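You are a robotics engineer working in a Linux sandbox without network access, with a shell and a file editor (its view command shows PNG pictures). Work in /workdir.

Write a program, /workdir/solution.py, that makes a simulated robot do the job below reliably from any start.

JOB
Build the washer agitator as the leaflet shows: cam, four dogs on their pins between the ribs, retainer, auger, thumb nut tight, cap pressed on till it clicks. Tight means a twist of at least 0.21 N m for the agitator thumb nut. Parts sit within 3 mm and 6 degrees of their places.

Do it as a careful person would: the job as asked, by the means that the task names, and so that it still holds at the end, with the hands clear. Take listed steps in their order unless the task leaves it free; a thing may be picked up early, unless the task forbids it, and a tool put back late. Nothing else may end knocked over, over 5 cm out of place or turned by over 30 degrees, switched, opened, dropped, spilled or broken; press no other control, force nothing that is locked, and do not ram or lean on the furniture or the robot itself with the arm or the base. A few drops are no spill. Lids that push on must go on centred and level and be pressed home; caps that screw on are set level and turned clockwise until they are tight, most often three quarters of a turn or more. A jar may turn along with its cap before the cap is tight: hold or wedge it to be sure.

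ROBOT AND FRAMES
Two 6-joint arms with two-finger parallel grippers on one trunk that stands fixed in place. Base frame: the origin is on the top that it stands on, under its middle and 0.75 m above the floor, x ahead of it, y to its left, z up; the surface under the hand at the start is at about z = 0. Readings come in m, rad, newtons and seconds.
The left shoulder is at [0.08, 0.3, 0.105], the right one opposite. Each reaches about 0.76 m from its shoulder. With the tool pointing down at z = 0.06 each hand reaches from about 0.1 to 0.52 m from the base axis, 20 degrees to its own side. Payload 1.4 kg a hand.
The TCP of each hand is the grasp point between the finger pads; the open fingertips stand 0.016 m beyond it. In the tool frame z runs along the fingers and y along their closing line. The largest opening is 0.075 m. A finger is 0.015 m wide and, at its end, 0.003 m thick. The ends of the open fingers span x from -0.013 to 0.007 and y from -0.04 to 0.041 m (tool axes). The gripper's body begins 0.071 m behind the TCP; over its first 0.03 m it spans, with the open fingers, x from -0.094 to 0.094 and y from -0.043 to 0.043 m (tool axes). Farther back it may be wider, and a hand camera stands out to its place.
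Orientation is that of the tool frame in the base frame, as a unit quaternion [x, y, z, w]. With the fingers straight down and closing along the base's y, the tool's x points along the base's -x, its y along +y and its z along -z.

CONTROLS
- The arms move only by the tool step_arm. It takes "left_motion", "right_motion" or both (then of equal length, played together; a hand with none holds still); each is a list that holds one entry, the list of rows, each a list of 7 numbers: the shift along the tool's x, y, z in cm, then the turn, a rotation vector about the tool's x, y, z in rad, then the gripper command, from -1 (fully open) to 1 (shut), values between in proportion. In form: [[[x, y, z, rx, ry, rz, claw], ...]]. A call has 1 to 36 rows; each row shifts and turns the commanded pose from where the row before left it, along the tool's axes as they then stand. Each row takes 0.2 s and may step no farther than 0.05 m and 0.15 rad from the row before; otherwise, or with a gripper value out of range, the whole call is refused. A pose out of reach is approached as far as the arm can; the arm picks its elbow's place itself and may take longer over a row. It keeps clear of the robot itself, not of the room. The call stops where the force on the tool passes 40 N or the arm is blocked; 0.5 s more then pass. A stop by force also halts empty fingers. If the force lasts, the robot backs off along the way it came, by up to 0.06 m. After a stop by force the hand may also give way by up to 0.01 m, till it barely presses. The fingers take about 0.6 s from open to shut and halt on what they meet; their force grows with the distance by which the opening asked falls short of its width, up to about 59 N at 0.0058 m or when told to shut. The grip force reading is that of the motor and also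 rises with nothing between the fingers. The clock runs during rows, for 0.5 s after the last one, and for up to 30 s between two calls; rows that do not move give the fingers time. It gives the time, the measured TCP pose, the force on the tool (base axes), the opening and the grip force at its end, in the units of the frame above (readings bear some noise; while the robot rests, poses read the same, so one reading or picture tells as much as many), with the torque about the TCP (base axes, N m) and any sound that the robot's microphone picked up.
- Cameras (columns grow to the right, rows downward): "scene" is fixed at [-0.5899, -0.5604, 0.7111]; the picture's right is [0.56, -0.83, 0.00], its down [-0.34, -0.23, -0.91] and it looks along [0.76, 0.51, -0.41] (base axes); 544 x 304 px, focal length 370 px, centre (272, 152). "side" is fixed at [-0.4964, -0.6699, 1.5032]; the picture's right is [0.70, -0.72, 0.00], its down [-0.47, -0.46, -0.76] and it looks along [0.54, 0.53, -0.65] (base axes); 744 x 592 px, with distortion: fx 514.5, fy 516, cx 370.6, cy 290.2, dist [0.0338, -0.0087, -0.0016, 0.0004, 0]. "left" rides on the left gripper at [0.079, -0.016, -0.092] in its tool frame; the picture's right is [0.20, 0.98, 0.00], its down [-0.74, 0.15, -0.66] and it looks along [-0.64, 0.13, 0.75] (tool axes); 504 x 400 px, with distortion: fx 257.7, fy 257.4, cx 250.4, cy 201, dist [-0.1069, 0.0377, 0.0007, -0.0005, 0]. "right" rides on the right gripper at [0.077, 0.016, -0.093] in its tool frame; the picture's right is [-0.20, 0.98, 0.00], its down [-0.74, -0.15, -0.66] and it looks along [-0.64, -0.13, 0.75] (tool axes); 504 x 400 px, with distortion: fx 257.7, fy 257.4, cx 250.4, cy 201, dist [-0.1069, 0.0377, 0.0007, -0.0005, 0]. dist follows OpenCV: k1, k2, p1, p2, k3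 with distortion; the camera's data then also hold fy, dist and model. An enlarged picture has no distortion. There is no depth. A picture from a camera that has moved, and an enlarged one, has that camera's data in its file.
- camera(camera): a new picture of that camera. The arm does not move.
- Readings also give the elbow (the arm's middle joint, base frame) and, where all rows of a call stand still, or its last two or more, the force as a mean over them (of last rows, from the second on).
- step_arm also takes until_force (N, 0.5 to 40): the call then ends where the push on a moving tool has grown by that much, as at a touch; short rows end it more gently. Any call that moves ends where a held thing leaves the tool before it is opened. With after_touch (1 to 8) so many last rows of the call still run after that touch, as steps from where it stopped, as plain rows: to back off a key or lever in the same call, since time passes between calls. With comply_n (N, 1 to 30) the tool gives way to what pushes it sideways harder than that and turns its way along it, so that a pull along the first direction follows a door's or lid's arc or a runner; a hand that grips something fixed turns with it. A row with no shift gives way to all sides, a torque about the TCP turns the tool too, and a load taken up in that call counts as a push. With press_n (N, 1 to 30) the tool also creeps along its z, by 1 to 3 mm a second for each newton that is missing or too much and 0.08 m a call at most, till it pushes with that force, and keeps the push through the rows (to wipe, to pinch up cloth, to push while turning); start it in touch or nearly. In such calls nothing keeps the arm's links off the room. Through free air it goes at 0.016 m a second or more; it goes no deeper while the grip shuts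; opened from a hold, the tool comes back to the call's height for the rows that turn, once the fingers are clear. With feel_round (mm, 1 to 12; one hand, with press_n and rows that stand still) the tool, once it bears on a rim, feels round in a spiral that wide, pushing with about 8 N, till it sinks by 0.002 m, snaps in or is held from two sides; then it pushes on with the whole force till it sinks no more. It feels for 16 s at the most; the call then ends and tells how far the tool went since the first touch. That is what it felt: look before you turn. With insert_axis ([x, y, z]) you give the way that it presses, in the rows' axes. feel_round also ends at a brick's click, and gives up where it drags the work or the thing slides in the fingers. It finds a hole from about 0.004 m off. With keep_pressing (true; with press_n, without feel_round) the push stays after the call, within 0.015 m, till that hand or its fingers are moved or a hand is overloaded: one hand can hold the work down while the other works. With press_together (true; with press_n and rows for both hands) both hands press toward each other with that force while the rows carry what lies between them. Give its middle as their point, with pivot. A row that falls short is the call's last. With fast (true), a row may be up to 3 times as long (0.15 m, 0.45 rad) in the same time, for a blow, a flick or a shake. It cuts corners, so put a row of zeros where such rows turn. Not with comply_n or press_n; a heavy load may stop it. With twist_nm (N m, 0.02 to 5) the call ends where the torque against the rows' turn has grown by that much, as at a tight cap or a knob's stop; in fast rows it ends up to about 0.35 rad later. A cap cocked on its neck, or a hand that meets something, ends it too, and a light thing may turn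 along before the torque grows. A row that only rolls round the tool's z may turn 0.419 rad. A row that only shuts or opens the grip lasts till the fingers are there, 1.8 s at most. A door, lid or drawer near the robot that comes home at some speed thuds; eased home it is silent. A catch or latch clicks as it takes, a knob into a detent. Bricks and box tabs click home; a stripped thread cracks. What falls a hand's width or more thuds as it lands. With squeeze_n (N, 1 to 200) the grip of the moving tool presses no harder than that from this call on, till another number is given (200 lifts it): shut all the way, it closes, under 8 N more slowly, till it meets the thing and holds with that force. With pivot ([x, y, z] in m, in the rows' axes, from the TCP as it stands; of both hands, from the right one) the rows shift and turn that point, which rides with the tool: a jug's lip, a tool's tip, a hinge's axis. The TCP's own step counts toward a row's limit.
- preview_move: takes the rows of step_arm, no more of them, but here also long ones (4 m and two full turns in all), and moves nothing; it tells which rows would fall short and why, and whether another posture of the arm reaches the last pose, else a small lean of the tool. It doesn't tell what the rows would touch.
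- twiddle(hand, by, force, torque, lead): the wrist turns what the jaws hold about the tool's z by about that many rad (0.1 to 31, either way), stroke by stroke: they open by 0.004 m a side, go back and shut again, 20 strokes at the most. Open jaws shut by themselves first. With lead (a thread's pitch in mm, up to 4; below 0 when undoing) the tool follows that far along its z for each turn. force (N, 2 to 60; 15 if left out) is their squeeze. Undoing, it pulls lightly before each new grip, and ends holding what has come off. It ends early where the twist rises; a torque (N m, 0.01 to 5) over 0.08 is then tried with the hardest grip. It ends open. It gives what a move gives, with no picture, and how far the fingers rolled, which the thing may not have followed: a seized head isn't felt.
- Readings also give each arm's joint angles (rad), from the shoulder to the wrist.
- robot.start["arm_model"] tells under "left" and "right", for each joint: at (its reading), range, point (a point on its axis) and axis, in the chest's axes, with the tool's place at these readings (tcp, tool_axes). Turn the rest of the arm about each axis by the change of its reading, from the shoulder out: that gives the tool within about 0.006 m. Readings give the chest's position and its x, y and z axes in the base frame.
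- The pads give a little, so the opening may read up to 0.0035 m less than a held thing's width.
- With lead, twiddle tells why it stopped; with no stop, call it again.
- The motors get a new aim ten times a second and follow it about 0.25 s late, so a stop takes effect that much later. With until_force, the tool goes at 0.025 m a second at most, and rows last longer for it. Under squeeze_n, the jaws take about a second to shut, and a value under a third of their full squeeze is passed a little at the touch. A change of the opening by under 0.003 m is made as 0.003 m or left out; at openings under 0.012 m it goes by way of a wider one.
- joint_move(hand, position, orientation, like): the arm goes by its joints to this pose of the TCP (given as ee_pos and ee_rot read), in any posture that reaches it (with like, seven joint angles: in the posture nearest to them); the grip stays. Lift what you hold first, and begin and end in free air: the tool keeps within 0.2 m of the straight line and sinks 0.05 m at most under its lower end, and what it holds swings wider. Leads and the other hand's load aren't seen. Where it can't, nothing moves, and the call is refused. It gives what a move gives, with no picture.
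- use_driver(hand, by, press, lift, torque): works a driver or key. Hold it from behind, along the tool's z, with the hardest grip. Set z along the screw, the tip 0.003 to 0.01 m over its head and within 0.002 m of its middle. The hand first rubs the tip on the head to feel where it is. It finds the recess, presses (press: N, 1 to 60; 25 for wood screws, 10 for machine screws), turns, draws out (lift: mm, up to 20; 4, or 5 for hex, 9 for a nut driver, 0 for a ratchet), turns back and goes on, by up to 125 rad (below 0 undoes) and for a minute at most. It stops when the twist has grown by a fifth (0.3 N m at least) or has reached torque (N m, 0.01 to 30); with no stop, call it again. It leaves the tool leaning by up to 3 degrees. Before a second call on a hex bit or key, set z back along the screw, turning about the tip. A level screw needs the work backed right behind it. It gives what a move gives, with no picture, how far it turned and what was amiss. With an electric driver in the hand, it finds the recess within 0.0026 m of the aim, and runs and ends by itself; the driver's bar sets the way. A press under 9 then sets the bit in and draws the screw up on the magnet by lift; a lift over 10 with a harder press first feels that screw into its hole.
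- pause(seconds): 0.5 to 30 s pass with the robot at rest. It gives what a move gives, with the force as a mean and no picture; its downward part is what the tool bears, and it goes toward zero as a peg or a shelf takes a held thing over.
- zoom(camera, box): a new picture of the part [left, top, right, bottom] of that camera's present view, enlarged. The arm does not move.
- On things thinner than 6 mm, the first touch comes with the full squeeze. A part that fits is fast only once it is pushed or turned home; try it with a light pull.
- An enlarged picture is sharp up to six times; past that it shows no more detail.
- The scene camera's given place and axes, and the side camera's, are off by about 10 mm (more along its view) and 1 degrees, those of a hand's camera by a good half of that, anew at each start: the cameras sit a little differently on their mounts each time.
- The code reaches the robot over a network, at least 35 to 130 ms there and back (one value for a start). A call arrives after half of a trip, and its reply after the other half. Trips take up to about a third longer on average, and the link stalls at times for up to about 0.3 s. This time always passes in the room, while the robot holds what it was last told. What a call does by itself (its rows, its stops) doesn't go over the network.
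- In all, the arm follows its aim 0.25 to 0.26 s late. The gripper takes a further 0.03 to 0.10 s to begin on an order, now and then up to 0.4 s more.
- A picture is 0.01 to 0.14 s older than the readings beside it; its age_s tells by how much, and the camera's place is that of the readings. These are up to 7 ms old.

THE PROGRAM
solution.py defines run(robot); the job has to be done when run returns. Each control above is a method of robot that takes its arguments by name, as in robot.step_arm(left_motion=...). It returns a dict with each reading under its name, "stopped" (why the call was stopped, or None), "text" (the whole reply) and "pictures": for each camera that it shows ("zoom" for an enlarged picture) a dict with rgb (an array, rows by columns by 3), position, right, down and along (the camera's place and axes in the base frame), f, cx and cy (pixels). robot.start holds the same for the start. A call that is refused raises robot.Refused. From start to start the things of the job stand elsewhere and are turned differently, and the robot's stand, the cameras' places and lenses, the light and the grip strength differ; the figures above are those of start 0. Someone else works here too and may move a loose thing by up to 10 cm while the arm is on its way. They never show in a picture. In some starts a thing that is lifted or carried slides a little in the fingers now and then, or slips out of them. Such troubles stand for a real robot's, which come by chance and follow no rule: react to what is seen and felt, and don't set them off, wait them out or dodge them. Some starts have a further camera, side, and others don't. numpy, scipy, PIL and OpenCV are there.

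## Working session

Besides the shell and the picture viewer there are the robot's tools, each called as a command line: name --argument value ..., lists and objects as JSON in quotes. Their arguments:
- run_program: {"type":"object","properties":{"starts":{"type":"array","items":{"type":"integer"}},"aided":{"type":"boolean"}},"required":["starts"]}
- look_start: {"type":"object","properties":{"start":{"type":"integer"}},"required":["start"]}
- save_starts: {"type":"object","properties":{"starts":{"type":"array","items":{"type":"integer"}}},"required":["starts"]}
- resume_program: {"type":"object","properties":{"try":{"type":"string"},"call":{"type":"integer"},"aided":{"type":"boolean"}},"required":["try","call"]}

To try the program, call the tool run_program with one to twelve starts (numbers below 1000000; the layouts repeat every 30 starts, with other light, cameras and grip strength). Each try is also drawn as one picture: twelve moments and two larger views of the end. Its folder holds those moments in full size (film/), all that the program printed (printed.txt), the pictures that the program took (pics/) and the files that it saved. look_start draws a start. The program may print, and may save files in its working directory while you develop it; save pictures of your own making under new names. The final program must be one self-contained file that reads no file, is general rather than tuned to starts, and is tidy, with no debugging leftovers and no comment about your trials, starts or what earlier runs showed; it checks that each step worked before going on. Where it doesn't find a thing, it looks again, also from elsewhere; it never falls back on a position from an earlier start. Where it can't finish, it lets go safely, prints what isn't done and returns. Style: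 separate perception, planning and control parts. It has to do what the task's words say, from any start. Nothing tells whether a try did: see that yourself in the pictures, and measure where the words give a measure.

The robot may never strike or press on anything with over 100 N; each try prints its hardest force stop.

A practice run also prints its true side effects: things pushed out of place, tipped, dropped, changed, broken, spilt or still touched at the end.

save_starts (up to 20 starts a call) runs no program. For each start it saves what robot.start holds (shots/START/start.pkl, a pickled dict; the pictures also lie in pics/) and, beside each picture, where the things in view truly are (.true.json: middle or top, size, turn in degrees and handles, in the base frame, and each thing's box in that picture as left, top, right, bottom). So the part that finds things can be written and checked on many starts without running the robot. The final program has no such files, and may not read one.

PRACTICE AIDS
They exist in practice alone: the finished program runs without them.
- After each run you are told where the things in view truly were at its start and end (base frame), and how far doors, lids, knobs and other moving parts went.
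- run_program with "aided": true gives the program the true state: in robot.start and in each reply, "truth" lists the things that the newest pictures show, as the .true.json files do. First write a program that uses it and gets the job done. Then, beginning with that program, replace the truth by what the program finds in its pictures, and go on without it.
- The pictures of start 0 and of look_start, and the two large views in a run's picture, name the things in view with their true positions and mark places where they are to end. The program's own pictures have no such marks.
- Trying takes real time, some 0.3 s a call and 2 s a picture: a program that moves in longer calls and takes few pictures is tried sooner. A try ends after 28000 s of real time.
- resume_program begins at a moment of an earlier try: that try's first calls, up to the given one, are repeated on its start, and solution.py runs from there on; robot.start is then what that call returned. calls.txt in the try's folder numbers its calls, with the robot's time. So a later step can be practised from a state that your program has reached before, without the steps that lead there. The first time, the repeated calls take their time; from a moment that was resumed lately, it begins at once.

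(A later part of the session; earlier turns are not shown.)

```bash
cd /workdir && cat src/50_planning.py src/60_control.py
```

```text
# ======================================================================================
# Planning
# ======================================================================================

FAR_EDGE = 0.44  # the hands avoid the back of the table, where the leaflet and other tall things stand
MAST = (0, 0, 0.06, 0, 1)  # a cylinder: x, y, radius, bottom, top
JOINT_ROOM = 0.03
JOINT_SWEEP = (1, 1, 1, 0.6, 0.6, 0.4)  # how far each joint moves the hand, in proportion
HOVER = 35 * MM
GAPE = 15 * MM  # how much wider than a part the fingers open to take it,
RELEASE = 8 * MM  # and to let it go


def symmetries(kind):
    return ANY_TURN[::max(1, kind.period // 15)]


def cylinders(things):
    rows = [MAST]
    for thing in things:
        for x, y, radius, bottom, top in np.array(thing.kind.bulk) * MM:
            low, high = apply(thing.pose, [(x, y, bottom), (x, y, top)])
            lean = radius * np.sin(tilt_of(thing.pose))
            rows.append((*(low + high)[:2] / 2, radius + norm((high - low)[:2]) / 2,
                         min(low[2], high[2]) - lean, max(low[2], high[2]) + lean))
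    return np.array(rows)


def skin(kind):
    """Points over a part's surface."""
    rings = []
    for x, y, radius, bottom, top in np.array(kind.bulk) * MM:
        rings += [ring(r, bottom, 6 + int(r / 0.0015)) + (x, y, 0) for r in np.arange(radius, 0, -0.012)]
        rings.append(ring(radius, top, 6 + int(radius / 0.0015)) + (x, y, 0))
    return np.vstack(rings)


def hand_points(opening, lens):
    """Points over the fingers, the palm, the wrist and the camera, in the tool's frame."""
    heights, backs, thicknesses = np.array(FINGER_SECTIONS[::-1]).T
    finger = [(x, y, z) for z in np.linspace(16, -57, 9) for y in (0, np.interp(z, heights, thicknesses))
              for x in np.linspace(np.interp(z, heights, backs), 6, 2 + int((16 - z) / 9))]
    palm = grid(np.linspace(*PALM[0], 9), np.linspace(*PALM[1], 8), PALM[2][1:])
    wrist = [ring(34, z, 10) - (44, 0, 0) for z in (-90, -130, -170, -210)]
    camera = lens / MM + (9, 0, -9) + np.vstack([22 * unit(grid(*[(-1, 0, 1)] * 3)), [(-35, 0, -8), (-60, 0, -10)]])
    return np.vstack([*both_fingers(finger, opening), palm, *wrist, camera]) * MM


def clearance(poses, points, obstacles):
    """For each pose, the least distance from the points that it carries to the obstacles."""
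    placed = apply(poses, points).astype(np.float32)
    least = np.full(len(poses), 0.1)
    low, high = placed.min((0, 1)) - 0.03, placed.max((0, 1)) + 0.03
    for x, y, radius, bottom, top in obstacles:
        if low[0] - radius < x < high[0] + radius and low[1] - radius < y < high[1] + radius and top > low[2]:
            beside = np.hypot(placed[..., 0] - x, placed[..., 1] - y) - radius
            least = np.minimum(least, np.maximum(beside, np.abs(placed[..., 2] - (top + bottom) / 2)
                                                 - (top - bottom) / 2).min(1))
    return least


def joint_line(start, end):
    return np.linspace(start, end, 2 + int(np.abs((end - start) * JOINT_SWEEP).max() / 0.03))


def shortest_way(stops, is_free, budget=400):
    """Joint angles from the first stop to the second by way of others; lines are checked only when needed."""
    lengths = norm((stops[:, None] - stops) * JOINT_SWEEP) + 0.05
    ways, queue = {0: stops[:1]}, []

    def leave(stop, cost):
        for other in range(len(stops)):
            so_far = cost + lengths[stop, other]
            heapq.heappush(queue, (so_far + 1.5 * lengths[other, 1], so_far, stop, other))

    leave(0, 0)
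    while queue and budget and 1 not in ways:
        _, cost, last, stop = heapq.heappop(queue)
        if stop not in ways:
            budget -= 1
            line = joint_line(stops[last], stops[stop])
            if is_free(line):
                ways[stop] = np.vstack([ways[last], line[1:]])
                leave(stop, cost)
    return ways.get(1)


class Planner:
    """Chooses poses and ways for one arm."""

    def __init__(self, model, mount):
        self.model, self.mount = model, mount
        self.random = np.random.default_rng(0)

    def body(self, opening, load=None):
        points = hand_points(opening, self.mount[:3, 3])
        return points if load is None else np.vstack([points, apply(load.pose, skin(load.kind))])

    def merit(self, poses, body, obstacles, lift=0.0, least=2 * MM):
        """How good it is to have the hand at each pose and up to lift over it; -inf where it cannot be."""
        joints, room = self.model.solve(poses)
        if lift:
            room = np.minimum(room, self.model.solve(raised(poses, lift))[1])
        merit = np.full(len(poses), -np.inf)
        ok = room > JOINT_ROOM
        if ok.any():
            clear = clearance(poses[ok], body, obstacles)
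            if lift:
                clear = np.minimum(clear, clearance(raised(poses[ok], lift / 2), body, obstacles))
            placed = apply(poses[ok], body)
            bulky = placed[:, body[:, 2] < -0.05, 2].min(1) > 0.025
            beyond = np.maximum(placed[..., 0].max(1) - FAR_EDGE, 0)
            merit[ok] = np.where((clear > least) & bulky, np.minimum(room[ok] / 0.15, 1) + np.minimum(clear / 0.01, 1)
                                 - beyond / 0.02 - 0.1 * np.abs(joints[ok, 5]), -np.inf)
        return merit

    def viewpoints(self, point, distances, body, obstacles):
        """Poses from which the camera sees a point clear of the fingers, the best first."""
        sight = self.mount[:3, :3] @ unit(np.array([0, -0.27, 1]))
        azimuth = self.model.azimuth(point)
        poses = np.array([hand_frame(point, azimuth + heading * DEG, pitch * DEG) @ frame(-self.mount[:3, 3] - far * sight)
                          for heading, pitch, far in grid(range(-120, 121, 20), range(-10, 41, 10), distances)])
        merit = self.merit(poses, body, obstacles, least=20 * MM) - 0.5 * norm(poses[:, :2, 2])
        merit[poses[:, 2, 3] < 0.06] = -np.inf
        return poses[np.argsort(-merit)[:np.isfinite(merit).sum()]]

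    def transfer(self, thing, options, goals, lift, obstacles):
        """Of some grasps, the one that best suits both taking a thing and having it at one of the goals (and lift over it).

        Gives the merit, the grasp, and the spin of the thing's own frame that goes with it.
        """
        best = (-np.inf, None, None)
        turns = symmetries(thing.kind)
        for grasp in options:
            here = self.merit(thing.pose @ turns @ grasp.tool, self.body(grasp.width + GAPE), obstacles, HOVER)
            if here.max() > -np.inf:
                there = self.merit(goals @ grasp.tool, self.body(grasp.width + RELEASE), obstacles, lift).max()
                merit = here.max() + there - norm(grasp.tool[:2, 2])
                best = max(best, (merit, grasp, turns[here.argmax()]), key=lambda option: option[0])
        return best

    def route(self, start, goal, body, obstacles):
        """Joint angles along a short, free way to a pose."""
        (end,), (room,) = self.model.solve(goal[None])
        if room < 0:
            raise Setback("a pose is out of reach")

        def clear(joints):
            poses = self.model.true_poses(joints)
            placed = apply(poses, body)
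            return np.minimum.reduce([clearance(poses, body, obstacles), placed[..., 2].min(1) - 0.011,
                                      FAR_EDGE + 0.05 - placed[..., 0].max(1)])

        def free(joints):
            """The margin narrows toward an end that is itself close to something."""
            margin = (slack + 0.02 * norm(joints[:, None] - (start, end))).min(1)
            return clear(joints) > np.minimum(15 * MM, margin)

        slack = clear(np.array([start, end])) - 2 * MM
        if free(joint_line(start, end)).all():
            return joint_line(start, end)
        for scatter in (0.15, 0.3, 0.45):
            stops = start + np.clip(self.random.uniform(-0.2, 1.2, (250, 1)), 0, 1) * (end - start)
            stops += self.random.normal((0, -0.5, 0, 0, 0, 0), (1, 1, 1, 1, 0.5, 2), stops.shape) * scatter
            stops = np.clip(stops, *(self.model.limits + (0.05, -0.05)).T)
            way = shortest_way(np.vstack([start, end, stops[free(stops)]]),
                               lambda line: free(line[::4]).all() and free(line).all())
            if way is not None:
                return way
        raise Setback("no free way for the arm")


# ======================================================================================
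# Control
# ======================================================================================

STRIDE = 2.5 * MM  # of a step toward a touch
SEATED = 2.5 * MM  # a part that comes to rest lower than this over its seat is in


class Link:
    """The robot, its latest readings and what it has heard."""

    def __init__(self, robot):
        self.robot, self.readings = robot, robot.start
        self.sounds = ""

    def call(self, control, **arguments):
        try:
            reply = getattr(self.robot, control)(**arguments)
        except self.robot.Refused as refusal:
            raise Setback(f"{control} was refused: {refusal}") from refusal
        if "left_ee_pos" in reply:
            self.readings = reply
        self.sounds += f" {reply.get('heard') or ''}".rstrip()
        return reply


class Arm:
    """One arm with its hand and camera. Poses given to it and by it are true ones, not readings."""

    def __init__(self, link, hand):
        self.link, self.hand = link, hand
        self.model = ArmModel(link.robot.start, hand)
        self.aim = self.read_pose
        self.claw = -1.0
        self.load = None  # the Thing in the fingers, posed in the tool's frame
        self.lens = self.link.call("camera", camera=hand)["pictures"][hand]
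        axes = Rotation.from_matrix(np.transpose([self.lens[axis] for axis in ("right", "down", "along")]))
        self.given_mount = inverse(self.read_pose) @ frame(self.lens["position"], axes.as_rotvec())
        self.mount = camera_mount([self.lens], self.given_mount)

    def reading(self, name):
        return np.array(self.link.readings[f"{self.hand}_{name}"], float)

    @property
    def read_pose(self):
        return frame(self.reading("ee_pos"), Rotation.from_quat(self.reading("ee_rot")).as_rotvec())

    @property
    def joints(self):
        return self.reading("joint angles")[JOINTS]

    @property
    def opening(self):
        return float(self.reading("opening"))

    @property
    def tool(self):
        return self.model.corrected(self.joints[None], self.read_pose)[0]

    def look(self, point=None, radius=None):
        """A view from the hand's camera: all of it, or enlarged round a point."""
        camera, covers = self.tool @ self.mount, [(hand_cover(self.opening), self.tool)]
        if point is None:
            return View(self.link.call("camera", camera=self.hand)["pictures"][self.hand], camera, covers)
        whole = View(self.lens, camera)
        half = whole.size / 2 * np.clip(radius / whole.pixel_size(point) / (whole.size[1] / 2), 1 / 5, 1)
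        middle = np.clip(whole.pixels(point), half, whole.size - half)
        reply = self.link.call("zoom", camera=self.hand, box=np.r_[middle - half, middle + half].tolist())
        return View(reply["pictures"]["zoom"], camera, covers)

    def follow(self, aims, **options):
        """Leads the commanded pose through these readings, one row each; tells whether twist_nm stopped it."""
        stops = [self.aim]
        for aim in aims:
            start, step = stops[-1], offset(aim, stops[-1])
            count = 1 + int(max(norm(step[:3]) / 0.048, norm(step[3:]) / 0.145))
            stops += [nudge(start, step * (i + 1) / count) for i in range(count)]
        stops = np.array(stops)
        steps = offset(inverse(stops[:-1]) @ stops[1:], np.eye(4)) * (100, 100, 100, 1, 1, 1)
        rows = np.c_[steps, np.full(len(steps), self.claw)].tolist()
        for first in range(0, len(rows), 36):
            reply = self.link.call("step_arm", **{f"{self.hand}_motion": [rows[first:first + 36]]}, **options)
            self.aim = self.read_pose if reply["stopped"] else stops[min(first + 36, len(rows))]
            if reply["stopped"] and "twist_nm" in options and "torque" in reply["stopped"]:
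                return True
            if reply["stopped"]:
                raise Setback(f"the {self.hand} arm was stopped: {reply['stopped']}")
            lag = offset(self.aim, self.read_pose)
            if not options and (norm(lag[:3]) > 25 * MM or norm(lag[3:]) > 10 * DEG):
                raise Setback(f"the {self.hand} arm fell short of its aim")
        return False

    def relax(self):
        """Sets the commanded pose to the present one."""
        self.aim = self.read_pose
        self.link.call("joint_move", hand=self.hand, position=self.aim[:3, 3].tolist(),
                       orientation=Rotation.from_matrix(self.aim[:3, :3]).as_quat().tolist(),
                       like=self.reading("joint angles").tolist())

    def drive(self, path, speed, lead=np.zeros(6)):
        """Moves along rows of joint angles, easing in and out, the commanded pose being ahead by lead."""
        poses = self.model.read_poses(path)
        steps = offset(poses[1:], poses[:-1])
        rows = np.r_[0, np.cumsum(np.maximum(norm(steps[:, :3]) / (0.2 * speed), norm(steps[:, 3:]) / 0.11) + 1e-9)]
        ticks = np.linspace(0, 1, 2 + int(1.3 * rows[-1]))[1:]
        at = rows[-1] * (ticks - 0.25 * np.sin(2 * np.pi * ticks) / (2 * np.pi))
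        aims = self.model.read_poses(np.transpose([np.interp(at, rows, joint) for joint in path.T]))
        self.follow([nudge(aim, lead) for aim in aims])

    def glide(self, goal, speed=0.06):
        """Moves the tool in a straight line, making up for the present sag if it carries a load."""
        start = self.tool
        joints, room = self.model.solve(np.array([nudge(start, share * offset(goal, start))
                                                  for share in np.linspace(0, 1, 8)]))
        if room[1:].min() < -0.02:
            raise Setback("a pose is out of reach")
        self.drive(joints, speed, offset(self.aim, self.read_pose) * bool(self.load))

    def swing(self, centre, angle, sink=0.0, **options):
        """Turns the hand about the vertical through a point while it sinks, keeping up any push."""
        poses = [frame(centre - share * sink * UP, share * angle * UP) @ frame(-centre) @ self.tool
                 for share in np.linspace(0, 1, 2 + int(abs(angle) / (7.5 * DEG)))]
        aims = self.model.read_poses(self.model.solve(np.array(poses))[0])
        return self.follow([nudge(aim, offset(self.aim, aims[0])) for aim in aims[1:]], **options)

    def miss(self, goal, point):
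        """The step from the tool's pose to the goal, the shift being that of a point in the tool's frame."""
        return offset(goal @ frame(point), self.tool @ frame(point))

    def shift_aim(self, step, point=np.zeros(3)):
        self.follow([nudge(self.aim @ frame(point), step) @ frame(-point)])

    def settle(self, goal, point=np.zeros(3), within=0.7 * MM):
        """Works off what the soft joints leave of the way to a goal."""
        for _ in range(10):
            miss = self.miss(goal, point)
            if norm(miss[:3] * (1, 1, 0.6)) < within and norm(miss[3:]) < 1 * DEG:
                return
            miss[:3] *= min(1, 5 * MM / norm(miss[:3]))
            self.shift_aim(miss * (0.8, 0.8, 0.8, 0.5, 0.5, 0.5), point)

    def lower(self, goal, point, leeway=3 * MM):
        """Steps down toward a goal, steering by leeway at most, till the hand is held up; gives its height."""
        high, low = self.model.read_poses(self.model.solve(np.array([self.tool, raised(self.tool, -0.02)]))[0])
        stride = offset(low @ frame(point), high @ frame(point)) * STRIDE / 0.02
        heights, steered = [], np.zeros(6)
        while True:
            miss = self.miss(goal, point)
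            heights.append(-miss[2])
            if heights[-1] < -6 * MM or len(heights) > 3 and heights[-4] - heights[-1] < STRIDE:
                return heights[-1]
            steer = steered + miss * (0.5, 0.5, 0, 0, 0, 0)
            steer *= min(1, leeway / (norm(steer) + 1e-9))
            self.shift_aim(stride + steer - steered, point)
            steered = steer

    def wiggle(self, radius):
        """Circles round the commanded place, so that a part on the edge of its hole slides in."""
        self.follow([frame(shift) @ self.aim for shift in ring(radius, 0, 10)] * 2 + [self.aim])

    def insert(self, goal, point):
        """Lowers a part into a close fit, wiggling where it catches; gives its height over the goal."""
        height = self.lower(goal, point)
        for radius in (2.5 * MM, 4 * MM, 5.5 * MM):
            if height < SEATED:
                break
            self.wiggle(radius)
            if -self.miss(goal, point)[2] < height - 1.5 * MM:
                height = self.lower(goal, point, leeway=0)
        return height

    def twist(self):
        """The torque about the vertical, as a mean over a moment at rest."""
        self.follow([self.aim] * 3)
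        return self.reading("torque")[2]

    def push_down(self, force):
        down = self.read_pose[:3, :3].T @ -UP
        self.follow([self.aim] * 15, press_n=force, insert_axis=down.tolist(), keep_pressing=True)

    def open(self, opening):
        self.claw = float(np.clip(1 - 2 * opening / FULL_OPENING, -1, 1))
        self.follow([self.aim] * 2)

    def shut(self, squeeze):
        self.claw = 1.0
        self.follow([self.aim] * 3, squeeze_n=squeeze)
```

```bash
cd /workdir && cat src/70_skills.py
```

```text
# ======================================================================================
# Skills of one arm
# ======================================================================================

BOARD = 8 * MM  # the height of the parts boards' floors
ROUGH = np.r_[[15 * MM] * 3, [4 * DEG] * 2, 10 * DEG]  # doubts about poses: before the arm is calibrated,
STANDING = np.r_[5 * MM, 5 * MM, 3 * MM, 0.6 * DEG, 0.6 * DEG, 10 * DEG]  # of a thing that stands upright,
HELD = np.r_[3 * MM, 1 * MM, 3 * MM, 2 * DEG, 5 * DEG, 5 * DEG]  # and of one in the fingers, in the tool's axes
SQUEEZE = 25  # N
FIRM_SQUEEZE = 50
FIRST_HEADING = 20 * DEG  # of the hand that sets the nut on
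SNUG = 0.15  # N m of twist that end a stroke
TIGHT = 0.3  # N m of twist beyond what the idle joints read
FINGERTIPS = 16 * MM * UP


def extent(kind):
    """The middle of a kind's shape and the radius of a ball round it."""
    points = skin(kind)
    middle = (points.min(0) + points.max(0)) / 2
    return middle, norm(points - middle).max()


class Worker:
    """Looks for things, takes them, turns them and fits them together with one arm."""

    def __init__(self, arm, scene):
        self.arm, self.scene = arm, scene
        self.planner = Planner(arm.model, arm.mount)
        self.side = 1 if arm.hand == "left" else -1
        self.vacated = np.zeros(3)  # the last place on the table that a thing was taken from

    # ---- getting about

    def obstacles(self, *spared):
        anywhere = [(0, 0, 1, 0, skin(thing.kind)[:, 2].max() + BOARD / 2) for thing in self.scene.sought]
        return np.vstack([cylinders(self.scene.things(*spared)), *anywhere])

    def body(self):
        return self.planner.body(self.arm.opening, self.arm.load)

    def facing(self, point, heading=0.0):
        """A level frame at a point, turned by heading from the way that the arm reaches for it."""
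        return frame(point, (self.arm.model.azimuth(point) + heading) * UP)

    def travel(self, goal):
        path = self.planner.route(self.arm.joints, goal, self.body(), self.obstacles())
        self.arm.drive(path, 0.12 if self.arm.load else 0.18)

    def rise(self, least=HOVER):
        """Goes straight up by least, and on till the hand is clear of everything or can go no higher."""
        heights = np.arange(0, 0.16, 0.005)
        poses = np.array([raised(self.arm.tool, height) for height in heights])
        reached = max(1, np.sum(np.minimum.accumulate(self.arm.model.solve(poses)[1]) > -0.01))
        clear = (heights > least - MM) & (clearance(poses, self.body(), self.obstacles()) > 10 * MM)
        self.arm.glide(poses[np.r_[clear[:reached - 1], True].argmax()])

    def park(self):
        goal = hand_frame((0.27, 0.36 * self.side, 0.2), 0, 14 * DEG)
        if norm(self.arm.miss(goal, np.zeros(3))[:3]) > 15 * MM:
            self.travel(goal)

    def go_to_see(self, point, distances):
        for pose in self.planner.viewpoints(point, distances, self.body(), self.obstacles())[:4]:
            try:
                path = self.planner.route(self.arm.joints, pose, self.body(), self.obstacles())
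            except Setback:
                continue
            self.arm.drive(path, 0.18)
            return True
        return False

    # ---- looking

    def close_up(self, thing, border=8 * MM):
        middle, radius = extent(thing.kind)
        return self.arm.look(apply(thing.pose, middle), radius + border)

    def sight(self, thing, spread=STANDING, reach=8 * MM):
        """Measures a thing anew where it is thought to be; gives the fit, or None if it is not there."""
        view = self.close_up(thing, reach).behind(self.scene.things(thing) + ([self.held()] if self.arm.load else []))
        sway = 40 if thing.kind is CAM else 8 if thing.kind.period else 0
        turns = [angle * DEG * UP for angle in range(-sway, sway + 1, 8)]
        fit = track(view, thing.kind.shape, levelled(thing.pose), spread, reach, turns)
        if fit.score < GOOD_FIT:
            return None
        thing.move_to(fit.pose)
        return fit

    def confirm(self, thing, reach=8 * MM):
        """Measures a thing anew that has to be there."""
        if not self.sight(thing, reach=reach):
            if thing in self.scene.standing:
                self.scene.lose(thing)
            raise Setback(f"the {thing.kind.name} is not where it was")

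    def is_new(self, thing):
        """Whether a thing stands apart from all known ones."""
        middle = apply(thing.pose, extent(thing.kind)[0])
        return all(norm(middle[:2] - (x, y)) > radius + 4 * MM for x, y, radius, _, _ in cylinders(self.scene.things()))

    def search(self, wanted, spread=STANDING, floors=(0, BOARD)):
        """Looks over this arm's side of the table, the likeliest place first, till these things are found."""
        likeliest = np.r_[wanted[0].pose[:2, 3], 0]
        places = grid((0.17, 0.28, 0.39), self.side * np.array((-0.05, 0.1, 0.25, 0.4, 0.55)), (0,))
        for place in [likeliest, *sorted(places, key=lambda place: norm(place - likeliest))]:
            if wanted and self.go_to_see(place, (0.26, 0.3, 0.34, 0.38)):
                view = self.arm.look()
                for kind in sorted({thing.kind for thing in wanted}, key=KINDS.index):
                    self.pick_out(view, kind, [thing for thing in wanted if thing.kind is kind], spread, floors)
                wanted = [thing for thing in wanted if thing in self.scene.sought]

    def pick_out(self, view, kind, wanted, spread, floors):
        """Finds what a view shows of some sought things of one kind."""
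        for fit in detect(view.behind(self.scene.things()), kind, floors, spread):
            seen = Thing(kind, fit.pose)
            if wanted and self.is_new(seen) and self.sight(seen, spread):
                self.scene.find(wanted.pop(), seen.pose)

    def calibrate(self, kind, floor):
        """Learns the errors of the joints from views of one thing in very different postures."""
        arm, scene, postures = self.arm, self.scene, []
        thing, = [thing for thing in scene.sought + scene.standing if thing.kind is kind]
        landmark = Thing(kind, thing.pose)
        for _ in range(14):
            if thing in scene.sought:
                self.search([thing], ROUGH, floor + np.arange(-20, 21, 8) * MM)
                if thing in scene.sought:
                    raise Setback(f"the {kind.name} was not found")
                landmark = Thing(kind, thing.pose)
            elif len(postures) == 7:
                return
            elif postures:
                middle, radius = extent(kind)
                poses = self.planner.viewpoints(apply(thing.pose, middle), 0.14 + radius + np.array((0, 0.04, 0.08)),
                                                self.body(), self.obstacles())
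                joints = arm.model.solve(poses)[0]
                novelty = norm((joints[:, None] - np.array(postures)) * (2, 1, 1, 2, 2, 0.7)).min(1)
                self.travel(poses[novelty.argmax()])
            fit = self.sight(thing, ROUGH, 25 * MM if len(postures) < 3 else 12 * MM)
            if fit is None:
                scene.lose(thing)
                continue
            postures.append(arm.joints)
            axes = np.kron(np.eye(2), arm.tool[:3, :3])
            landmark.pose = frame((*fit.pose[:2, 3], floor), yaw_of(fit.pose) * UP)
            arm.model.learn(arm.joints, arm.read_pose,
                            Fit(inverse(arm.tool) @ fit.pose, fit.score, axes.T @ fit.information @ axes), landmark)
            thing.move_to(landmark.pose)
        raise Setback(f"the {arm.hand} arm could not be calibrated")

    # ---- taking and putting down

    def held(self):
        """The thing in the fingers, as it is posed in the room."""
        return Thing(self.arm.load.kind, self.arm.tool @ self.arm.load.pose)

    def sight_load(self):
        """Measures anew how the load sits in the fingers; tells whether it was seen there."""
        load = self.arm.load
        view = self.close_up(self.held()).behind(self.scene.things()).seen_from(self.arm.tool)
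        for reach, sway in ((6, 8), (14, 32)):
            turns = [(0, angle * DEG, 0) for angle in range(-sway, sway + 1, 8)]
            fit = track(view, load.kind.shape, load.pose, HELD * reach / 6, reach * MM, turns)
            if fit.score > GOOD_FIT:
                load.pose = fit.pose
                return True
        return False

    def confirm_load(self):
        if not self.sight_load():
            raise Setback(f"the {self.arm.load.kind.name} is not in the fingers as it should be")

    def close_on(self, goal, width, squeeze=SQUEEZE):
        """Goes down to a pose and shuts the fingers on a thing of this width."""
        arm = self.arm
        if arm.tool[2, 3] > goal[2, 3] + 20 * MM:
            arm.glide(raised(goal, 15 * MM))
            arm.settle(raised(goal, 15 * MM), within=1.5 * MM)
            arm.glide(goal)
        arm.settle(goal, within=1 * MM)
        arm.shut(squeeze)
        if not width - 4 * MM < arm.opening < width + 2 * MM:
            raise Setback(f"the fingers stand {arm.opening / MM:.0f} mm apart, not {width / MM:.0f} mm")

    def ease(self, thing, options, goals, lift, spared=None):
        """How well a thing can be taken with one of these grasps and be had at one of the goals."""
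        return self.planner.transfer(thing, options, goals, lift, self.obstacles(spared or thing))[0]

    def take(self, thing, options, goals, lift):
        """Picks a thing up in such a way that it can be had at one of the goals and lift over it."""
        arm = self.arm
        for _ in range(3):
            _, grasp, turn = self.planner.transfer(thing, options, goals, lift, self.obstacles(thing))
            if grasp is None:
                raise Setback(f"no grasp suits the {thing.kind.name}")
            planned = thing.pose = thing.pose @ turn
            arm.open(grasp.width + GAPE)
            self.travel(raised(planned @ grasp.tool, HOVER))
            self.confirm(thing, reach=18 * MM)
            if apart(thing.pose, planned) < 13 * MM:
                break
        self.close_on(levelled(thing.pose) @ grasp.tool, grasp.width)
        self.scene.standing.remove(thing)
        if thing.pose[2, 3] < 2 * BOARD:
            self.vacated = thing.pose[:3, 3]
        arm.load = Thing(thing.kind, inverse(arm.tool) @ thing.pose)
        arm.load.pose[1, 3] = inverse(grasp.tool)[1, 3]
        self.rise()
        self.confirm_load()

    def goal_merits(self, goals, lift):
        tools = goals @ inverse(self.arm.load.pose)
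        return self.planner.merit(tools, self.planner.body(self.arm.opening + RELEASE), self.obstacles(), lift, least=0)

    def best_goal(self, goals, lift):
        """The index of the pose for the load that suits the hand best."""
        merit = self.goal_merits(goals, lift)
        if merit.max() == -np.inf:
            raise Setback(f"the {self.arm.load.kind.name} cannot be brought to its place as it is held")
        return merit.argmax()

    def release(self):
        """Takes the load as standing where it is; gives it."""
        thing, self.arm.load = self.held(), None
        self.scene.standing.append(thing)
        return thing

    def let_go(self):
        self.arm.relax()
        self.arm.open(self.arm.opening + RELEASE)
        self.rise()

    def put_down(self, goals):
        arm = self.arm
        goal = goals[self.best_goal(goals, HOVER)]
        self.travel(raised(goal, HOVER) @ inverse(arm.load.pose))
        self.sight_load()
        tool = goal @ inverse(arm.load.pose)
        arm.glide(raised(tool, 8 * MM))
        arm.settle(raised(tool, 8 * MM), arm.load.pose[:3, 3], 2 * MM)
        arm.lower(tool, arm.load.pose[:3, 3])
        thing = self.release()
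        self.let_go()
        self.confirm(thing)
        return thing

    def recover(self):
        """Gets the hand into free air, keeping only what it had lifted."""
        arm = self.arm
        arm.relax()
        if arm.load and arm.opening < 5 * MM:
            self.scene.lose(self.release())
        if not arm.load:
            arm.open(max(arm.opening + RELEASE, 30 * MM) if arm.claw == 1 else arm.opening)
        self.rise(HOVER if arm.tool[2, 3] < 0.05 else 0)

    # ---- assembling

    def thread_on(self, guide, seats, fitting):
        """Lowers the load onto one of these seats, given in the guide's frame; gives that seat."""
        arm = self.arm
        seat = seats[self.best_goal(levelled(guide.pose) @ seats, fitting.clear)]

        def tool_at(height):
            return raised(levelled(guide.pose @ raised(seat, fitting.mouth)), height - fitting.mouth) @ inverse(arm.load.pose)

        def hover(height, within):
            if abs(arm.miss(tool_at(height), arm.load.pose[:3, 3])[2]) > 3 * MM:
                arm.glide(tool_at(height))
            arm.settle(tool_at(height), arm.load.pose[:3, 3], within)

        self.travel(tool_at(fitting.clear))
        self.confirm_load()
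        self.best_goal(levelled(guide.pose) @ seat[None], fitting.clear)
        hover(fitting.clear, 1.5 * MM)
        for height in [*fitting.looks, *[fitting.looks[-1]] * 2]:
            hover(height, 1.5 * MM)
            if height != fitting.clear:
                self.confirm_load()
            self.confirm(guide, reach=12 * MM)
            if height == fitting.looks[-1]:
                hover(fitting.mouth + 3 * MM, 0.7 * MM)
                if arm.insert(tool_at(0), arm.load.pose[:3, 3]) < SEATED:
                    return seat
                arm.relax()
        raise Setback(f"the {arm.load.kind.name} does not go down onto its seat")

    def check_seat(self, part, guide, seat):
        """Makes sure by sight that a part lies in its seat."""
        self.confirm(part)
        placed = part.pose
        self.sight(guide)
        miss = offset(placed, levelled(guide.pose) @ seat)
        aside = norm(np.cross(miss[:3], unit(placed[:3, 3] - (self.arm.tool @ self.arm.mount)[:3, 3])))
        if aside > 3.2 * MM or norm(miss[:3]) > 6 * MM or part.kind is DOG and abs(miss[5]) > 4.5 * DEG:
            raise Setback(f"the {part.kind.name} does not lie in its seat")

    def widest_arc(self, centre, options):
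        """The grasp with which the hand can turn farthest about a point, and its headings at that arc's ends."""
        def end(grasp, side):
            headings = side * np.arange(0, 81, 5) * DEG
            room = self.arm.model.solve(np.array([self.facing(centre, heading) @ grasp.tool for heading in headings]))[1]
            return headings[max(0, np.sum(np.minimum.accumulate(room) > 2 * JOINT_ROOM) - 1)]

        return max(((grasp, end(grasp, 1), end(grasp, -1)) for grasp in options), key=lambda arc: arc[1] - arc[2])

    def grip_to_turn(self, thing, grasp, heading, squeeze=SQUEEZE):
        """Grips a round thing on the shaft; the fingers may be round it already."""
        goal = self.facing(thing.pose[:3, 3], heading) @ grasp.tool
        if norm(self.arm.miss(goal, np.zeros(3))[:3]) > 15 * MM:
            self.arm.open(grasp.width + GAPE)
            self.travel(raised(goal, 25 * MM))
        self.confirm(thing)
        self.close_on(self.facing(thing.pose[:3, 3], heading) @ grasp.tool, grasp.width, squeeze)

    def turn_cam(self, cam, angle):
        grasp, first, last = self.widest_arc(cam.pose[:3, 3], HUB_GRASPS)
        angle = np.clip(angle, last - first, first - last)
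        self.grip_to_turn(cam, grasp, (first + last - angle) / 2)
        self.arm.swing(cam.pose[:3, 3], angle)
        cam.move_to(cam.pose @ spin(angle))
        self.let_go()
        self.confirm(cam)

    def start_thread(self, auger, seats):
        """Sets the nut on the shaft and gives it a first turn, till a light pull shows that the thread has taken."""
        arm, load = self.arm, self.arm.load
        arm.shut(FIRM_SQUEEZE)
        for _ in range(4):
            self.thread_on(auger, seats, FITTINGS[NUT])
            nut = self.release()
            _, _, last = self.widest_arc(nut.pose[:3, 3], [Grasp(inverse(load.pose), arm.opening)])
            arm.swing(nut.pose[:3, 3], last - FIRST_HEADING, 3 * MM)
            arm.relax()
            height = arm.tool[2, 3]
            arm.shift_aim(np.r_[8 * MM * UP, 0, 0, 0])
            if arm.tool[2, 3] < height + 4.5 * MM:
                return nut
            self.scene.standing.remove(nut)
            arm.load = load
        raise Setback("the nut's thread does not take")

    def tighten(self, centre, idle):
        """Creeps on till the twist, less what the idle joints read, shows the nut to be tight."""
        twists = [0.0]
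        for _ in range(20):
            self.arm.swing(centre, -2 * DEG)
            twists.append(self.arm.twist() - idle)
            if np.mean(twists[-2:]) > TIGHT:
                return True
        return False

    def screw_home(self, nut):
        """Turns the nut clockwise, stroke by stroke, till it is tight."""
        arm, idle = self.arm, [0.1]
        grasp, first, last = self.widest_arc(nut.pose[:3, 3], NUT.grasps)
        for _ in range(50):
            self.grip_to_turn(nut, grasp, first, FIRM_SQUEEZE)
            centre, start = nut.pose[:3, 3], arm.tool
            snug = arm.swing(centre, last - first, 1.5 * MM, twist_nm=SNUG)
            if not snug:
                idle.append(arm.reading("torque")[2])
            elif self.tighten(centre, np.percentile(idle, 70)):
                self.let_go()
                return
            arm.open(grasp.width + RELEASE)
            arm.relax()
            arm.swing(centre, offset(start, arm.tool)[5] % (2 * np.pi))
        raise Setback("the nut does not get tight")

    def press_home(self, cap):
        """Pushes on the middle of the cap with the shut fingertips, harder and harder, till it clicks."""
        arm = self.arm

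        def tool_at(height):
            top = self.facing(cap.pose[:3, 3] + (skin(CAP)[:, 2].max() + height) * UP)
            return top @ hand_frame((0, 0, 0), 0, 12 * DEG) @ frame(-FINGERTIPS)

        arm.shut(SQUEEZE)
        self.travel(tool_at(12 * MM))
        self.confirm(cap)
        arm.settle(tool_at(6 * MM), FINGERTIPS, 1 * MM)
        arm.lower(tool_at(0), FINGERTIPS)
        for force in (10, 14, 18, 22, 26, 30, 30):
            arm.push_down(force)
            if self.has_clicked():
                break
        arm.relax()
        arm.glide(tool_at(15 * MM))
        if not self.has_clicked():
            raise Setback("the cap has not clicked")

    def has_clicked(self):
        return "snap" in self.arm.link.sounds or "click" in self.arm.link.sounds
```

```bash
cd /workdir && cat src/80_job.py dev/hooks.py dev/build.sh
```

```text
# ======================================================================================
# The job
# ======================================================================================

TABLE = ((0, 360), (0, 0.2), (0.6, 2))  # its colour
ATTEMPTS = 6


class Job:
    def __init__(self, robot):
        self.link, self.scene = Link(robot), Scene()
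        self.left, self.right = self.workers = [Worker(Arm(self.link, hand), self.scene) for hand in ("left", "right")]
        self.busy = self.right  # the other arm is parked
        self.middle_view = None
        self.steps = [("find the base", self.prepare_right),
                      ("find the parts", self.prepare_left),
                      ("fit the cam", lambda: self.fit(CAM)),
                      *((f"fit dog {number + 1}", self.fit_dog) for number in range(DOG.count)),
                      ("fit the retainer", lambda: self.fit(RETAINER)),
                      ("fit the auger", lambda: self.fit(AUGER)),
                      ("start the thumb nut", self.start_nut),
                      ("tighten the thumb nut", self.tighten_nut),
                      ("set the cap on", self.set_cap_on),
                      ("press the cap home", self.press_cap),
                      ("take the hands away", self.clear_hands)]

    def run(self):
        while self.steps and self.attempt(*self.steps[0]):
            del self.steps[0]
        if self.steps:
            self.withdraw()
            print("Not done:", "; ".join(name for name, _ in self.steps))
        else:
            print("The agitator is built.")

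    def attempt(self, name, step):
        for number in range(ATTEMPTS):
            try:
                if number:
                    self.busy.recover()
                if self.middle_view:
                    self.take_stock(doubt_base=number > 0)
                    self.empty_hands()
                step()
                return True
            except Setback as setback:
                print(f"Trying to {name}: {setback}.")
        return False

    def withdraw(self):
        for action in (self.busy.recover, self.empty_hands, self.clear_hands):
            try:
                action()
            except Setback as setback:
                print(f"Withdrawing: {setback}.")

    def use(self, worker):
        if worker is not self.busy:
            self.busy.park()
            self.busy = worker
        return worker

    def clear_hands(self):
        self.busy.park()

    # ---- knowing where things are

    def prepare_right(self):
        for worker in (self.right, self.left):
            shoulder = worker.arm.model.points[0]
            place = shoulder + 0.24 * unit((worker.arm.tool[:3, 3] - shoulder) * (1, 1, 0))
            worker.arm.glide(hand_frame((*place[:2], 0.205), worker.arm.model.azimuth(place), 16 * DEG), 0.12)
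        self.right.calibrate(BASE, 0)
        self.right.search([thing for thing in self.scene.sought if thing.pose[1, 3] < 0])

    def prepare_left(self):
        self.use(self.left).calibrate(CAM, BOARD)
        self.take_stock()
        if not self.use(self.left).go_to_see(np.array((0.23, 0.05, 0)), (0.3, 0.34, 0.38)):
            raise Setback("the middle of the table cannot be seen")
        self.middle_view = self.left.arm.look()

    def take_stock(self, doubt_base=False):
        """Finds what is sought, first with the nearer arm and then with either."""
        for base in self.scene.loose(BASE) if doubt_base else ():
            if self.use(self.right).go_to_see(base.pose[:3, 3] + 0.05 * UP, (0.24, 0.28, 0.32)):
                if not self.right.sight(base, reach=20 * MM):
                    self.scene.lose(base)
                    self.right.rise(0)
        for either in (False, True):
            for worker in self.workers:
                wanted = [thing for thing in self.scene.sought if either or thing.pose[1, 3] * worker.side > 0]
                if wanted:
                    self.use(worker).search(wanted)
        if self.scene.sought:
            raise Setback(f"the {self.scene.sought[0].kind.name} is nowhere to be seen")

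    # ---- getting a part into the right hand

    def room_at(self, spots, part):
        """How far a part would stay from all else at these places."""
        return clearance(np.array([frame(spot) for spot in spots]), np.array([10 * MM * UP]),
                         cylinders(self.scene.things(part))) - norm(skin(part.kind)[:, :2]).max()

    def free_spots(self, part):
        """Bare places on the table for a part, well apart, those in easy reach of both hands first."""
        spots = grid(np.arange(0.15, 0.37, 0.01), np.arange(-0.04, 0.17, 0.01), (0,))
        spots = spots[self.room_at(spots, part) > 5 * MM]
        merit = 3 * np.minimum(self.room_at(spots, part), 0.06)
        merit -= np.maximum(*(norm(spots[:, :2] - worker.arm.model.points[0, :2]) for worker in self.workers))
        for radius in (15, 30, 45, 55):
            merit += 2 * self.middle_view.share_of_colour(TABLE, spots[:, None] + ring(radius * MM, 0, 24))
        chosen = []
        for spot in spots[np.argsort(-merit)[:np.sum(merit > merit.max() - 0.4)]]:
            if all(norm(spot - other) > 25 * MM for other in chosen):
                chosen.append(spot)
        return chosen[:8]

    def relays(self, part, goals, lift):
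        """Ways to move a part, the best first: a worker, its grasps, and poses that suit the right hand."""
        kind, places = part.kind, []
        for options in (kind.grasps, kind.spare_grasps):
            for number, spot in enumerate(self.free_spots(part)):
                poses = frame(spot) @ ANY_TURN
                if number == len(places):
                    ease = np.array([self.right.ease(Thing(kind, pose), kind.grasps, goals, lift, part)
                                     for pose in (poses if kind is DOG else poses[:1])])
                    places.append(poses[np.resize(ease > ease.max() - 0.25, len(poses))])
                if len(places[number]):
                    yield from ((worker, options, places[number]) for worker in self.workers)
        for spot in self.free_spots(part):
            if norm(spot[:2] - part.pose[:2, 3]) > 20 * MM:
                yield from ((worker, kind.grasps + kind.spare_grasps, frame(spot) @ ANY_TURN) for worker in self.workers)

    def fetch(self, kind, goals, lift):
        """The right hand takes a part; if it cannot as the part lies, that is first set down on a better spot."""
        part = min(self.scene.loose(kind), key=lambda thing: apart(thing.pose, goals[0]))
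        for _ in range(3):
            if part.pose[1, 3] < 0.17 and self.right.ease(part, kind.grasps, goals, lift) > -np.inf:
                break
            for worker, options, poses in self.relays(part, goals, lift):
                if worker.ease(part, options, poses, HOVER) > -np.inf:
                    self.use(worker).take(part, options, poses, HOVER)
                    part = worker.put_down(poses)
                    break
        self.use(self.right).take(part, kind.grasps, goals, lift)

    def empty_hands(self):
        """Sets down what a hand still holds, where it came from or else on a free spot."""
        for worker in [worker for worker in self.workers if worker.arm.load]:
            for spot in [worker.vacated, *self.free_spots(worker.arm.load)]:
                poses = frame(spot) @ ANY_TURN
                if self.room_at([spot], worker.arm.load)[0] > -5 * MM and worker.goal_merits(poses, HOVER).max() > -np.inf:
                    self.use(worker).put_down(poses)
                    break
            else:
                raise Setback(f"there is no place for the {worker.arm.load.kind.name}")

    # ---- the steps

    def fit(self, kind, seats=None):
        fitting = FITTINGS[kind]
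        (guide,), seats = self.scene.fitted(fitting.guide), fitting.seats if seats is None else seats
        self.fetch(kind, levelled(guide.pose) @ seats, fitting.clear)
        seat = self.right.thread_on(guide, seats, fitting)
        part = self.right.release()
        self.right.let_go()
        self.right.check_seat(part, guide, seat)
        self.scene.join(part, guide)
        part.move_to(frame((levelled(guide.pose) @ seat)[:3, 3], yaw_of(part.pose) * UP))

    def fit_dog(self):
        """Fits a dog to a free pin, first turning the cam if none of those suits the hand."""
        (cam,), planner = self.scene.fitted(CAM), self.right.planner
        free = np.array([seat for seat in DOG_SEATS
                         if all(apart(cam.pose @ seat, dog.pose) > 15 * MM for dog in cam.riders)])
        obstacles = self.right.obstacles(*cam.with_riders(), *self.scene.loose(DOG))

        def merit(angle):
            goals = levelled(cam.pose) @ spin(angle) @ free
            return max(planner.merit(goals @ grasp.tool, planner.body(grasp.width + RELEASE), obstacles,
                                     FITTINGS[DOG].clear).max() for grasp in DOG.grasps) - 0.4 * (angle != 0)

        angle = max(np.arange(-90, 91, 30) * DEG, key=merit)
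        if angle:
            self.use(self.right).turn_cam(cam, angle)
        self.fit(DOG, free)

    def start_nut(self):
        auger, = self.scene.fitted(AUGER)
        yaw = yaw_of(self.right.facing(auger.pose[:3, 3], FIRST_HEADING)) - yaw_of(auger.pose)
        seats = FITTINGS[NUT].seats[:1] @ spin(yaw)
        self.fetch(NUT, levelled(auger.pose) @ seats, FITTINGS[NUT].clear)
        self.scene.join(self.right.start_thread(auger, seats), auger)
        self.right.let_go()

    def tighten_nut(self):
        (auger,), (nut,) = self.scene.fitted(AUGER), self.scene.fitted(NUT)
        self.use(self.right).screw_home(nut)
        self.right.check_seat(nut, auger, frame(NUT_SEAT * UP))

    def set_cap_on(self):
        self.link.sounds = ""
        self.fit(CAP)

    def press_cap(self):
        (auger,), (cap,) = self.scene.fitted(AUGER), self.scene.fitted(CAP)
        self.use(self.right).press_home(cap)
        self.right.check_seat(cap, auger, FITTINGS[CAP].seats[0])


def run(robot):
    Job(robot).run()
"""dev-only instrumentation: logs fits, saves overlays and state"""
import sys,pickle,time,os,traceback,builtins,io
import main
from main import *
np.set_printoptions(suppress=True,linewidth=200,precision=1)
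N=[0];CALLS=[0];TRUTH=[];JOB=[None]
_out=[None]
def log(*a):
    if _out[0] is None:_out[0]=open('log.txt','a',buffering=1)
    builtins.print(*a,file=_out[0])
def say(*a):log('!! c%d'%CALLS[0],*a);builtins.print('c%d'%CALLS[0],*a)
main.print=say
def all_kinds():return [k for k in vars(main).values() if isinstance(k,Kind)]+list(getattr(main,'POSTURES',[]))
def name_of(shape):
    for k in all_kinds():
        if shape[0] is k.shape[0]:return k.name
    return 'fingers'
class Pk(pickle.Pickler):
    def persistent_id(s,o):
        if isinstance(o,Kind):return ('kind',o.name)
        if isinstance(o,list) and o and isinstance(o[0],Lathe):
            for k in all_kinds():
                if o is k.shape:return ('shape',k.name)
        if JOB[0] is not None and o is JOB[0].link.robot:return ('robot','')
class Un(pickle.Unpickler):
    robot=None
    def persistent_load(s,p):
        if p[0]=='robot':return s.robot
        k={k.name:k for k in all_kinds()}[p[1]];return k if p[0]=='kind' else k.shape
def slim(view):
    v=copy.copy(view);v.rgb=cv2.imencode('.webp',(view.rgb*255).round().clip(0,255).astype(np.uint8),[cv2.IMWRITE_WEBP_QUALITY,101])[1];v.lab=None
    for key in('edge_field','colours'):v.__dict__.pop(key,None)
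    return v
def fat(v):
    v.rgb=cv2.imdecode(v.rgb,1).astype(np.float32)/255;v.lab=cv2.cvtColor(v.rgb,cv2.COLOR_RGB2Lab);return v
def overlay(view,items):
    im=(np.clip(view.rgb,0,1)*255).astype(np.uint8).copy()
    for shape,pose,col in items:
        P,_=view.outline(shape,pose,6)
        for u in view.pixels(apply(pose,P)):cv2.circle(im,tuple(np.round(u*16).astype(int)),12,col,-1,cv2.LINE_AA,4)
    return im
def ps(T):return '(%.1f %.1f %.1f y%.1f t%.1f)'%(*T[:3,3]*1e3,yaw_of(T)/DEG,tilt_of(T)/DEG)
def keep(view,n,items,text,data):
    N[0]+=1;os.makedirs('fits',exist_ok=True);im=overlay(view,items)
    cv2.putText(im,'%d %s'%(N[0],text),(4,390),0,.6,(255,0,255),2);cv2.imwrite('fits/%03d.jpg'%N[0],im[...,::-1])
    with open('fits/%03d.pkl'%N[0],'wb') as f:Pk(f).dump((slim(view),n,*data))
_track=main.track
def track_(view,shape,expected,*a,**k):
    t=time.process_time();f=_track(view,shape,expected,*a,**k);n=name_of(shape);d=offset(f.pose,expected);t=time.process_time()-t
    keep(view,n,[(shape,f.pose,(255,0,0))],'%s %.2f'%(n,f.score),(expected,a,k,f))
    log('  #%d c%d %s %s %.2f'%(N[0],CALLS[0],sys._getframe(1).f_code.co_name,n,f.score),ps(f.pose),'d',d[:3]*1e3,d[3:]/DEG,'%.1fs'%t)
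    return f
main.track=track=track_
_detect=main.detect
def detect_(view,kind,*a,**k):
    t=time.process_time();fs=_detect(view,kind,*a,**k);t=time.process_time()-t
    keep(view,kind.name,[(kind.shape,f.pose,(255,0,0)) for f in fs],'detect '+kind.name,(None,a,k,fs))
    log('  #%d c%d detect %s'%(N[0],CALLS[0],kind.name),*['%.2f %s'%(f.score,ps(f.pose)) for f in fs],'%.1fs'%t);return fs
main.detect=detect=detect_
def load_fit(run,i):
    v,n,expected,a,k,f=Un(open('%s/fits/%03d.pkl'%(run,i),'rb')).load()
    return fat(v),{k.name:k for k in all_kinds()}.get(n),expected,a,k,f
_call=Link.call
def call_(self,control,**k):
    CALLS[0]+=1
    if CALLS[0]>1900:raise SystemExit('too many calls')
    r=_call(self,control,**k)
    if r.get('stopped'):log('  c%d STOP'%CALLS[0],r['stopped'])
    if r.get('heard'):log('  c%d HEARD'%CALLS[0],r['heard'])
    for line in r.get('text','').split('\n'):
        if control=='step_arm' and not line.startswith(('left','right','time_s','chest','truth','stops so far','heard','stopped','head pan')):log('  c%d TEXT'%CALLS[0],line[:300])
    if r.get('truth'):
        TRUTH[:]=r['truth']
        with open('truth.txt','a') as f:builtins.print('c%d'%CALLS[0],truths(),file=f)
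    return r
def truths(near=None):
    return '; '.join('%s %s y%s t%s'%(t['name'].replace('agitator ',''),(np.array(t['centre'])*1e3).round().astype(int),t.get('yaw'),t.get('tilt')) for t in TRUTH
        if ('agitator' in t['name'] or 'retainer' in t['name']) and 'leaflet' not in t['name'] and (near is None or norm(np.array(t['centre'][:2])-near[:2])<.06))
Link.call=call_
def after(cls,name,fn):
    old=getattr(cls,name)
    def new(self,*a,**k):
        c=CALLS[0];r=old(self,*a,**k)
        try:s=fn(self,r,*a,**k)
        except Exception as e:s=('LOGERR',repr(e))
        if s:log('   c%d-%d %s'%(c+1,CALLS[0],name),*s)
        return r
    setattr(cls,name,new)
lag=lambda a:offset(a.read_pose,a.aim)
after(Arm,'drive',lambda a,r,path,*x:(norm(lag(a)[:3])>.009 or norm(lag(a)[3:])>.04) and('SHORT',a.hand,lag(a)*1e3,a.joints/DEG,path[-1]/DEG))
after(Arm,'shut',lambda a,r,*x:('%.1f mm %.0f N'%(a.opening*1e3,a.reading('gripper_force')),))
after(Arm,'settle',lambda a,r,goal,point=np.zeros(3),within=.0007:within<.0011 and(a.miss(goal,point)*1e3,'lag',lag(a)[:3]*1e3))
after(Arm,'lower',lambda a,r,goal,point,**k:(a.miss(goal,point)*1e3,'lag',lag(a)[:3]*1e3,'F',a.reading('force')))
after(Arm,'wiggle',lambda a,r,radius:(radius*1e3,ps(a.tool),'F',a.reading('force')))
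after(Arm,'swing',lambda a,r,c,angle,*x,**k:angle<0 and('%.0f'%(angle/DEG),r,ps(a.tool),'F',a.reading('force'),'T',a.reading('torque')*100,'op %.1f'%(a.opening*1e3)))
after(Arm,'push_down',lambda a,r,f:(f,ps(a.tool),'F',a.reading('force')))
after(Worker,'calibrate',lambda w,r,*x:(w.arm.model.errors[:6]/DEG,w.arm.model.errors[6:9]*1e3,w.arm.model.errors[9:]/DEG))
after(Worker,'check_seat',lambda w,r,part,guide,seat:(offset(part.pose,levelled(guide.pose)@seat)*(1e3,1e3,1e3,1/DEG,1/DEG,1/DEG),truths(part.pose[:3,3])))
after(Worker,'start_thread',lambda w,r,*a:(ps(w.arm.tool),w.arm.reading('force')))
after(Arm,'twist',lambda a,r:('%.2f'%r,))
after(Worker,'take',lambda w,r,t,*x:(w.arm.hand,t.kind.name,ps(t.pose)))
def save(job,tag):
    d=dict(vars(job));d['steps']=len(job.steps)
    if d.get('middle_view'):d['middle_view']=slim(d['middle_view'])
    r=job.link.readings;job.link.readings={k:v for k,v in r.items() if k not in('pictures','truth')}
    with open('state_%s.pkl'%tag,'wb') as f:Pk(f).dump((d,CALLS[0],N[0]))
    job.link.readings=r
def restore(robot,path):
    u=Un(open(path,'rb'));u.robot=robot;d,CALLS[0],N[0]=u.load()
    job=Job.__new__(Job);W,A,L=main.Worker,main.Arm,main.Link;main.Worker=main.Arm=main.Link=lambda *a:None
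    try:job.__init__(robot)
    finally:main.Worker,main.Arm,main.Link=W,A,L
    d['steps']=job.steps[-d['steps']:]
    if d.get('middle_view'):fat(d['middle_view'])
    vars(job).update(d);job.workers=[job.left,job.right];JOB[0]=job;return job
def offline(path):return restore(None,path)
_attempt=Job.attempt
def attempt_(job,name,step):
    JOB[0]=job;log('== c%d %s t=%.0f cpu=%.0f wall=%s rss=%d'%(CALLS[0],name,job.link.readings['time_s'],time.process_time(),time.strftime('%H:%M:%S'),__import__('resource').getrusage(0).ru_maxrss/1024));save(job,'c%d'%CALLS[0]);return _attempt(job,name,step)
Job.attempt=attempt_
_recover=Worker.recover
def recover_(w):
    save(JOB[0],'r%d'%CALLS[0]);log('== c%d recover'%CALLS[0],w.arm.hand,'opening %.1f'%(w.arm.opening*1e3));return _recover(w)
Worker.recover=recover_
cat /workdir/src/*.py > /workdir/dev/main.py
```

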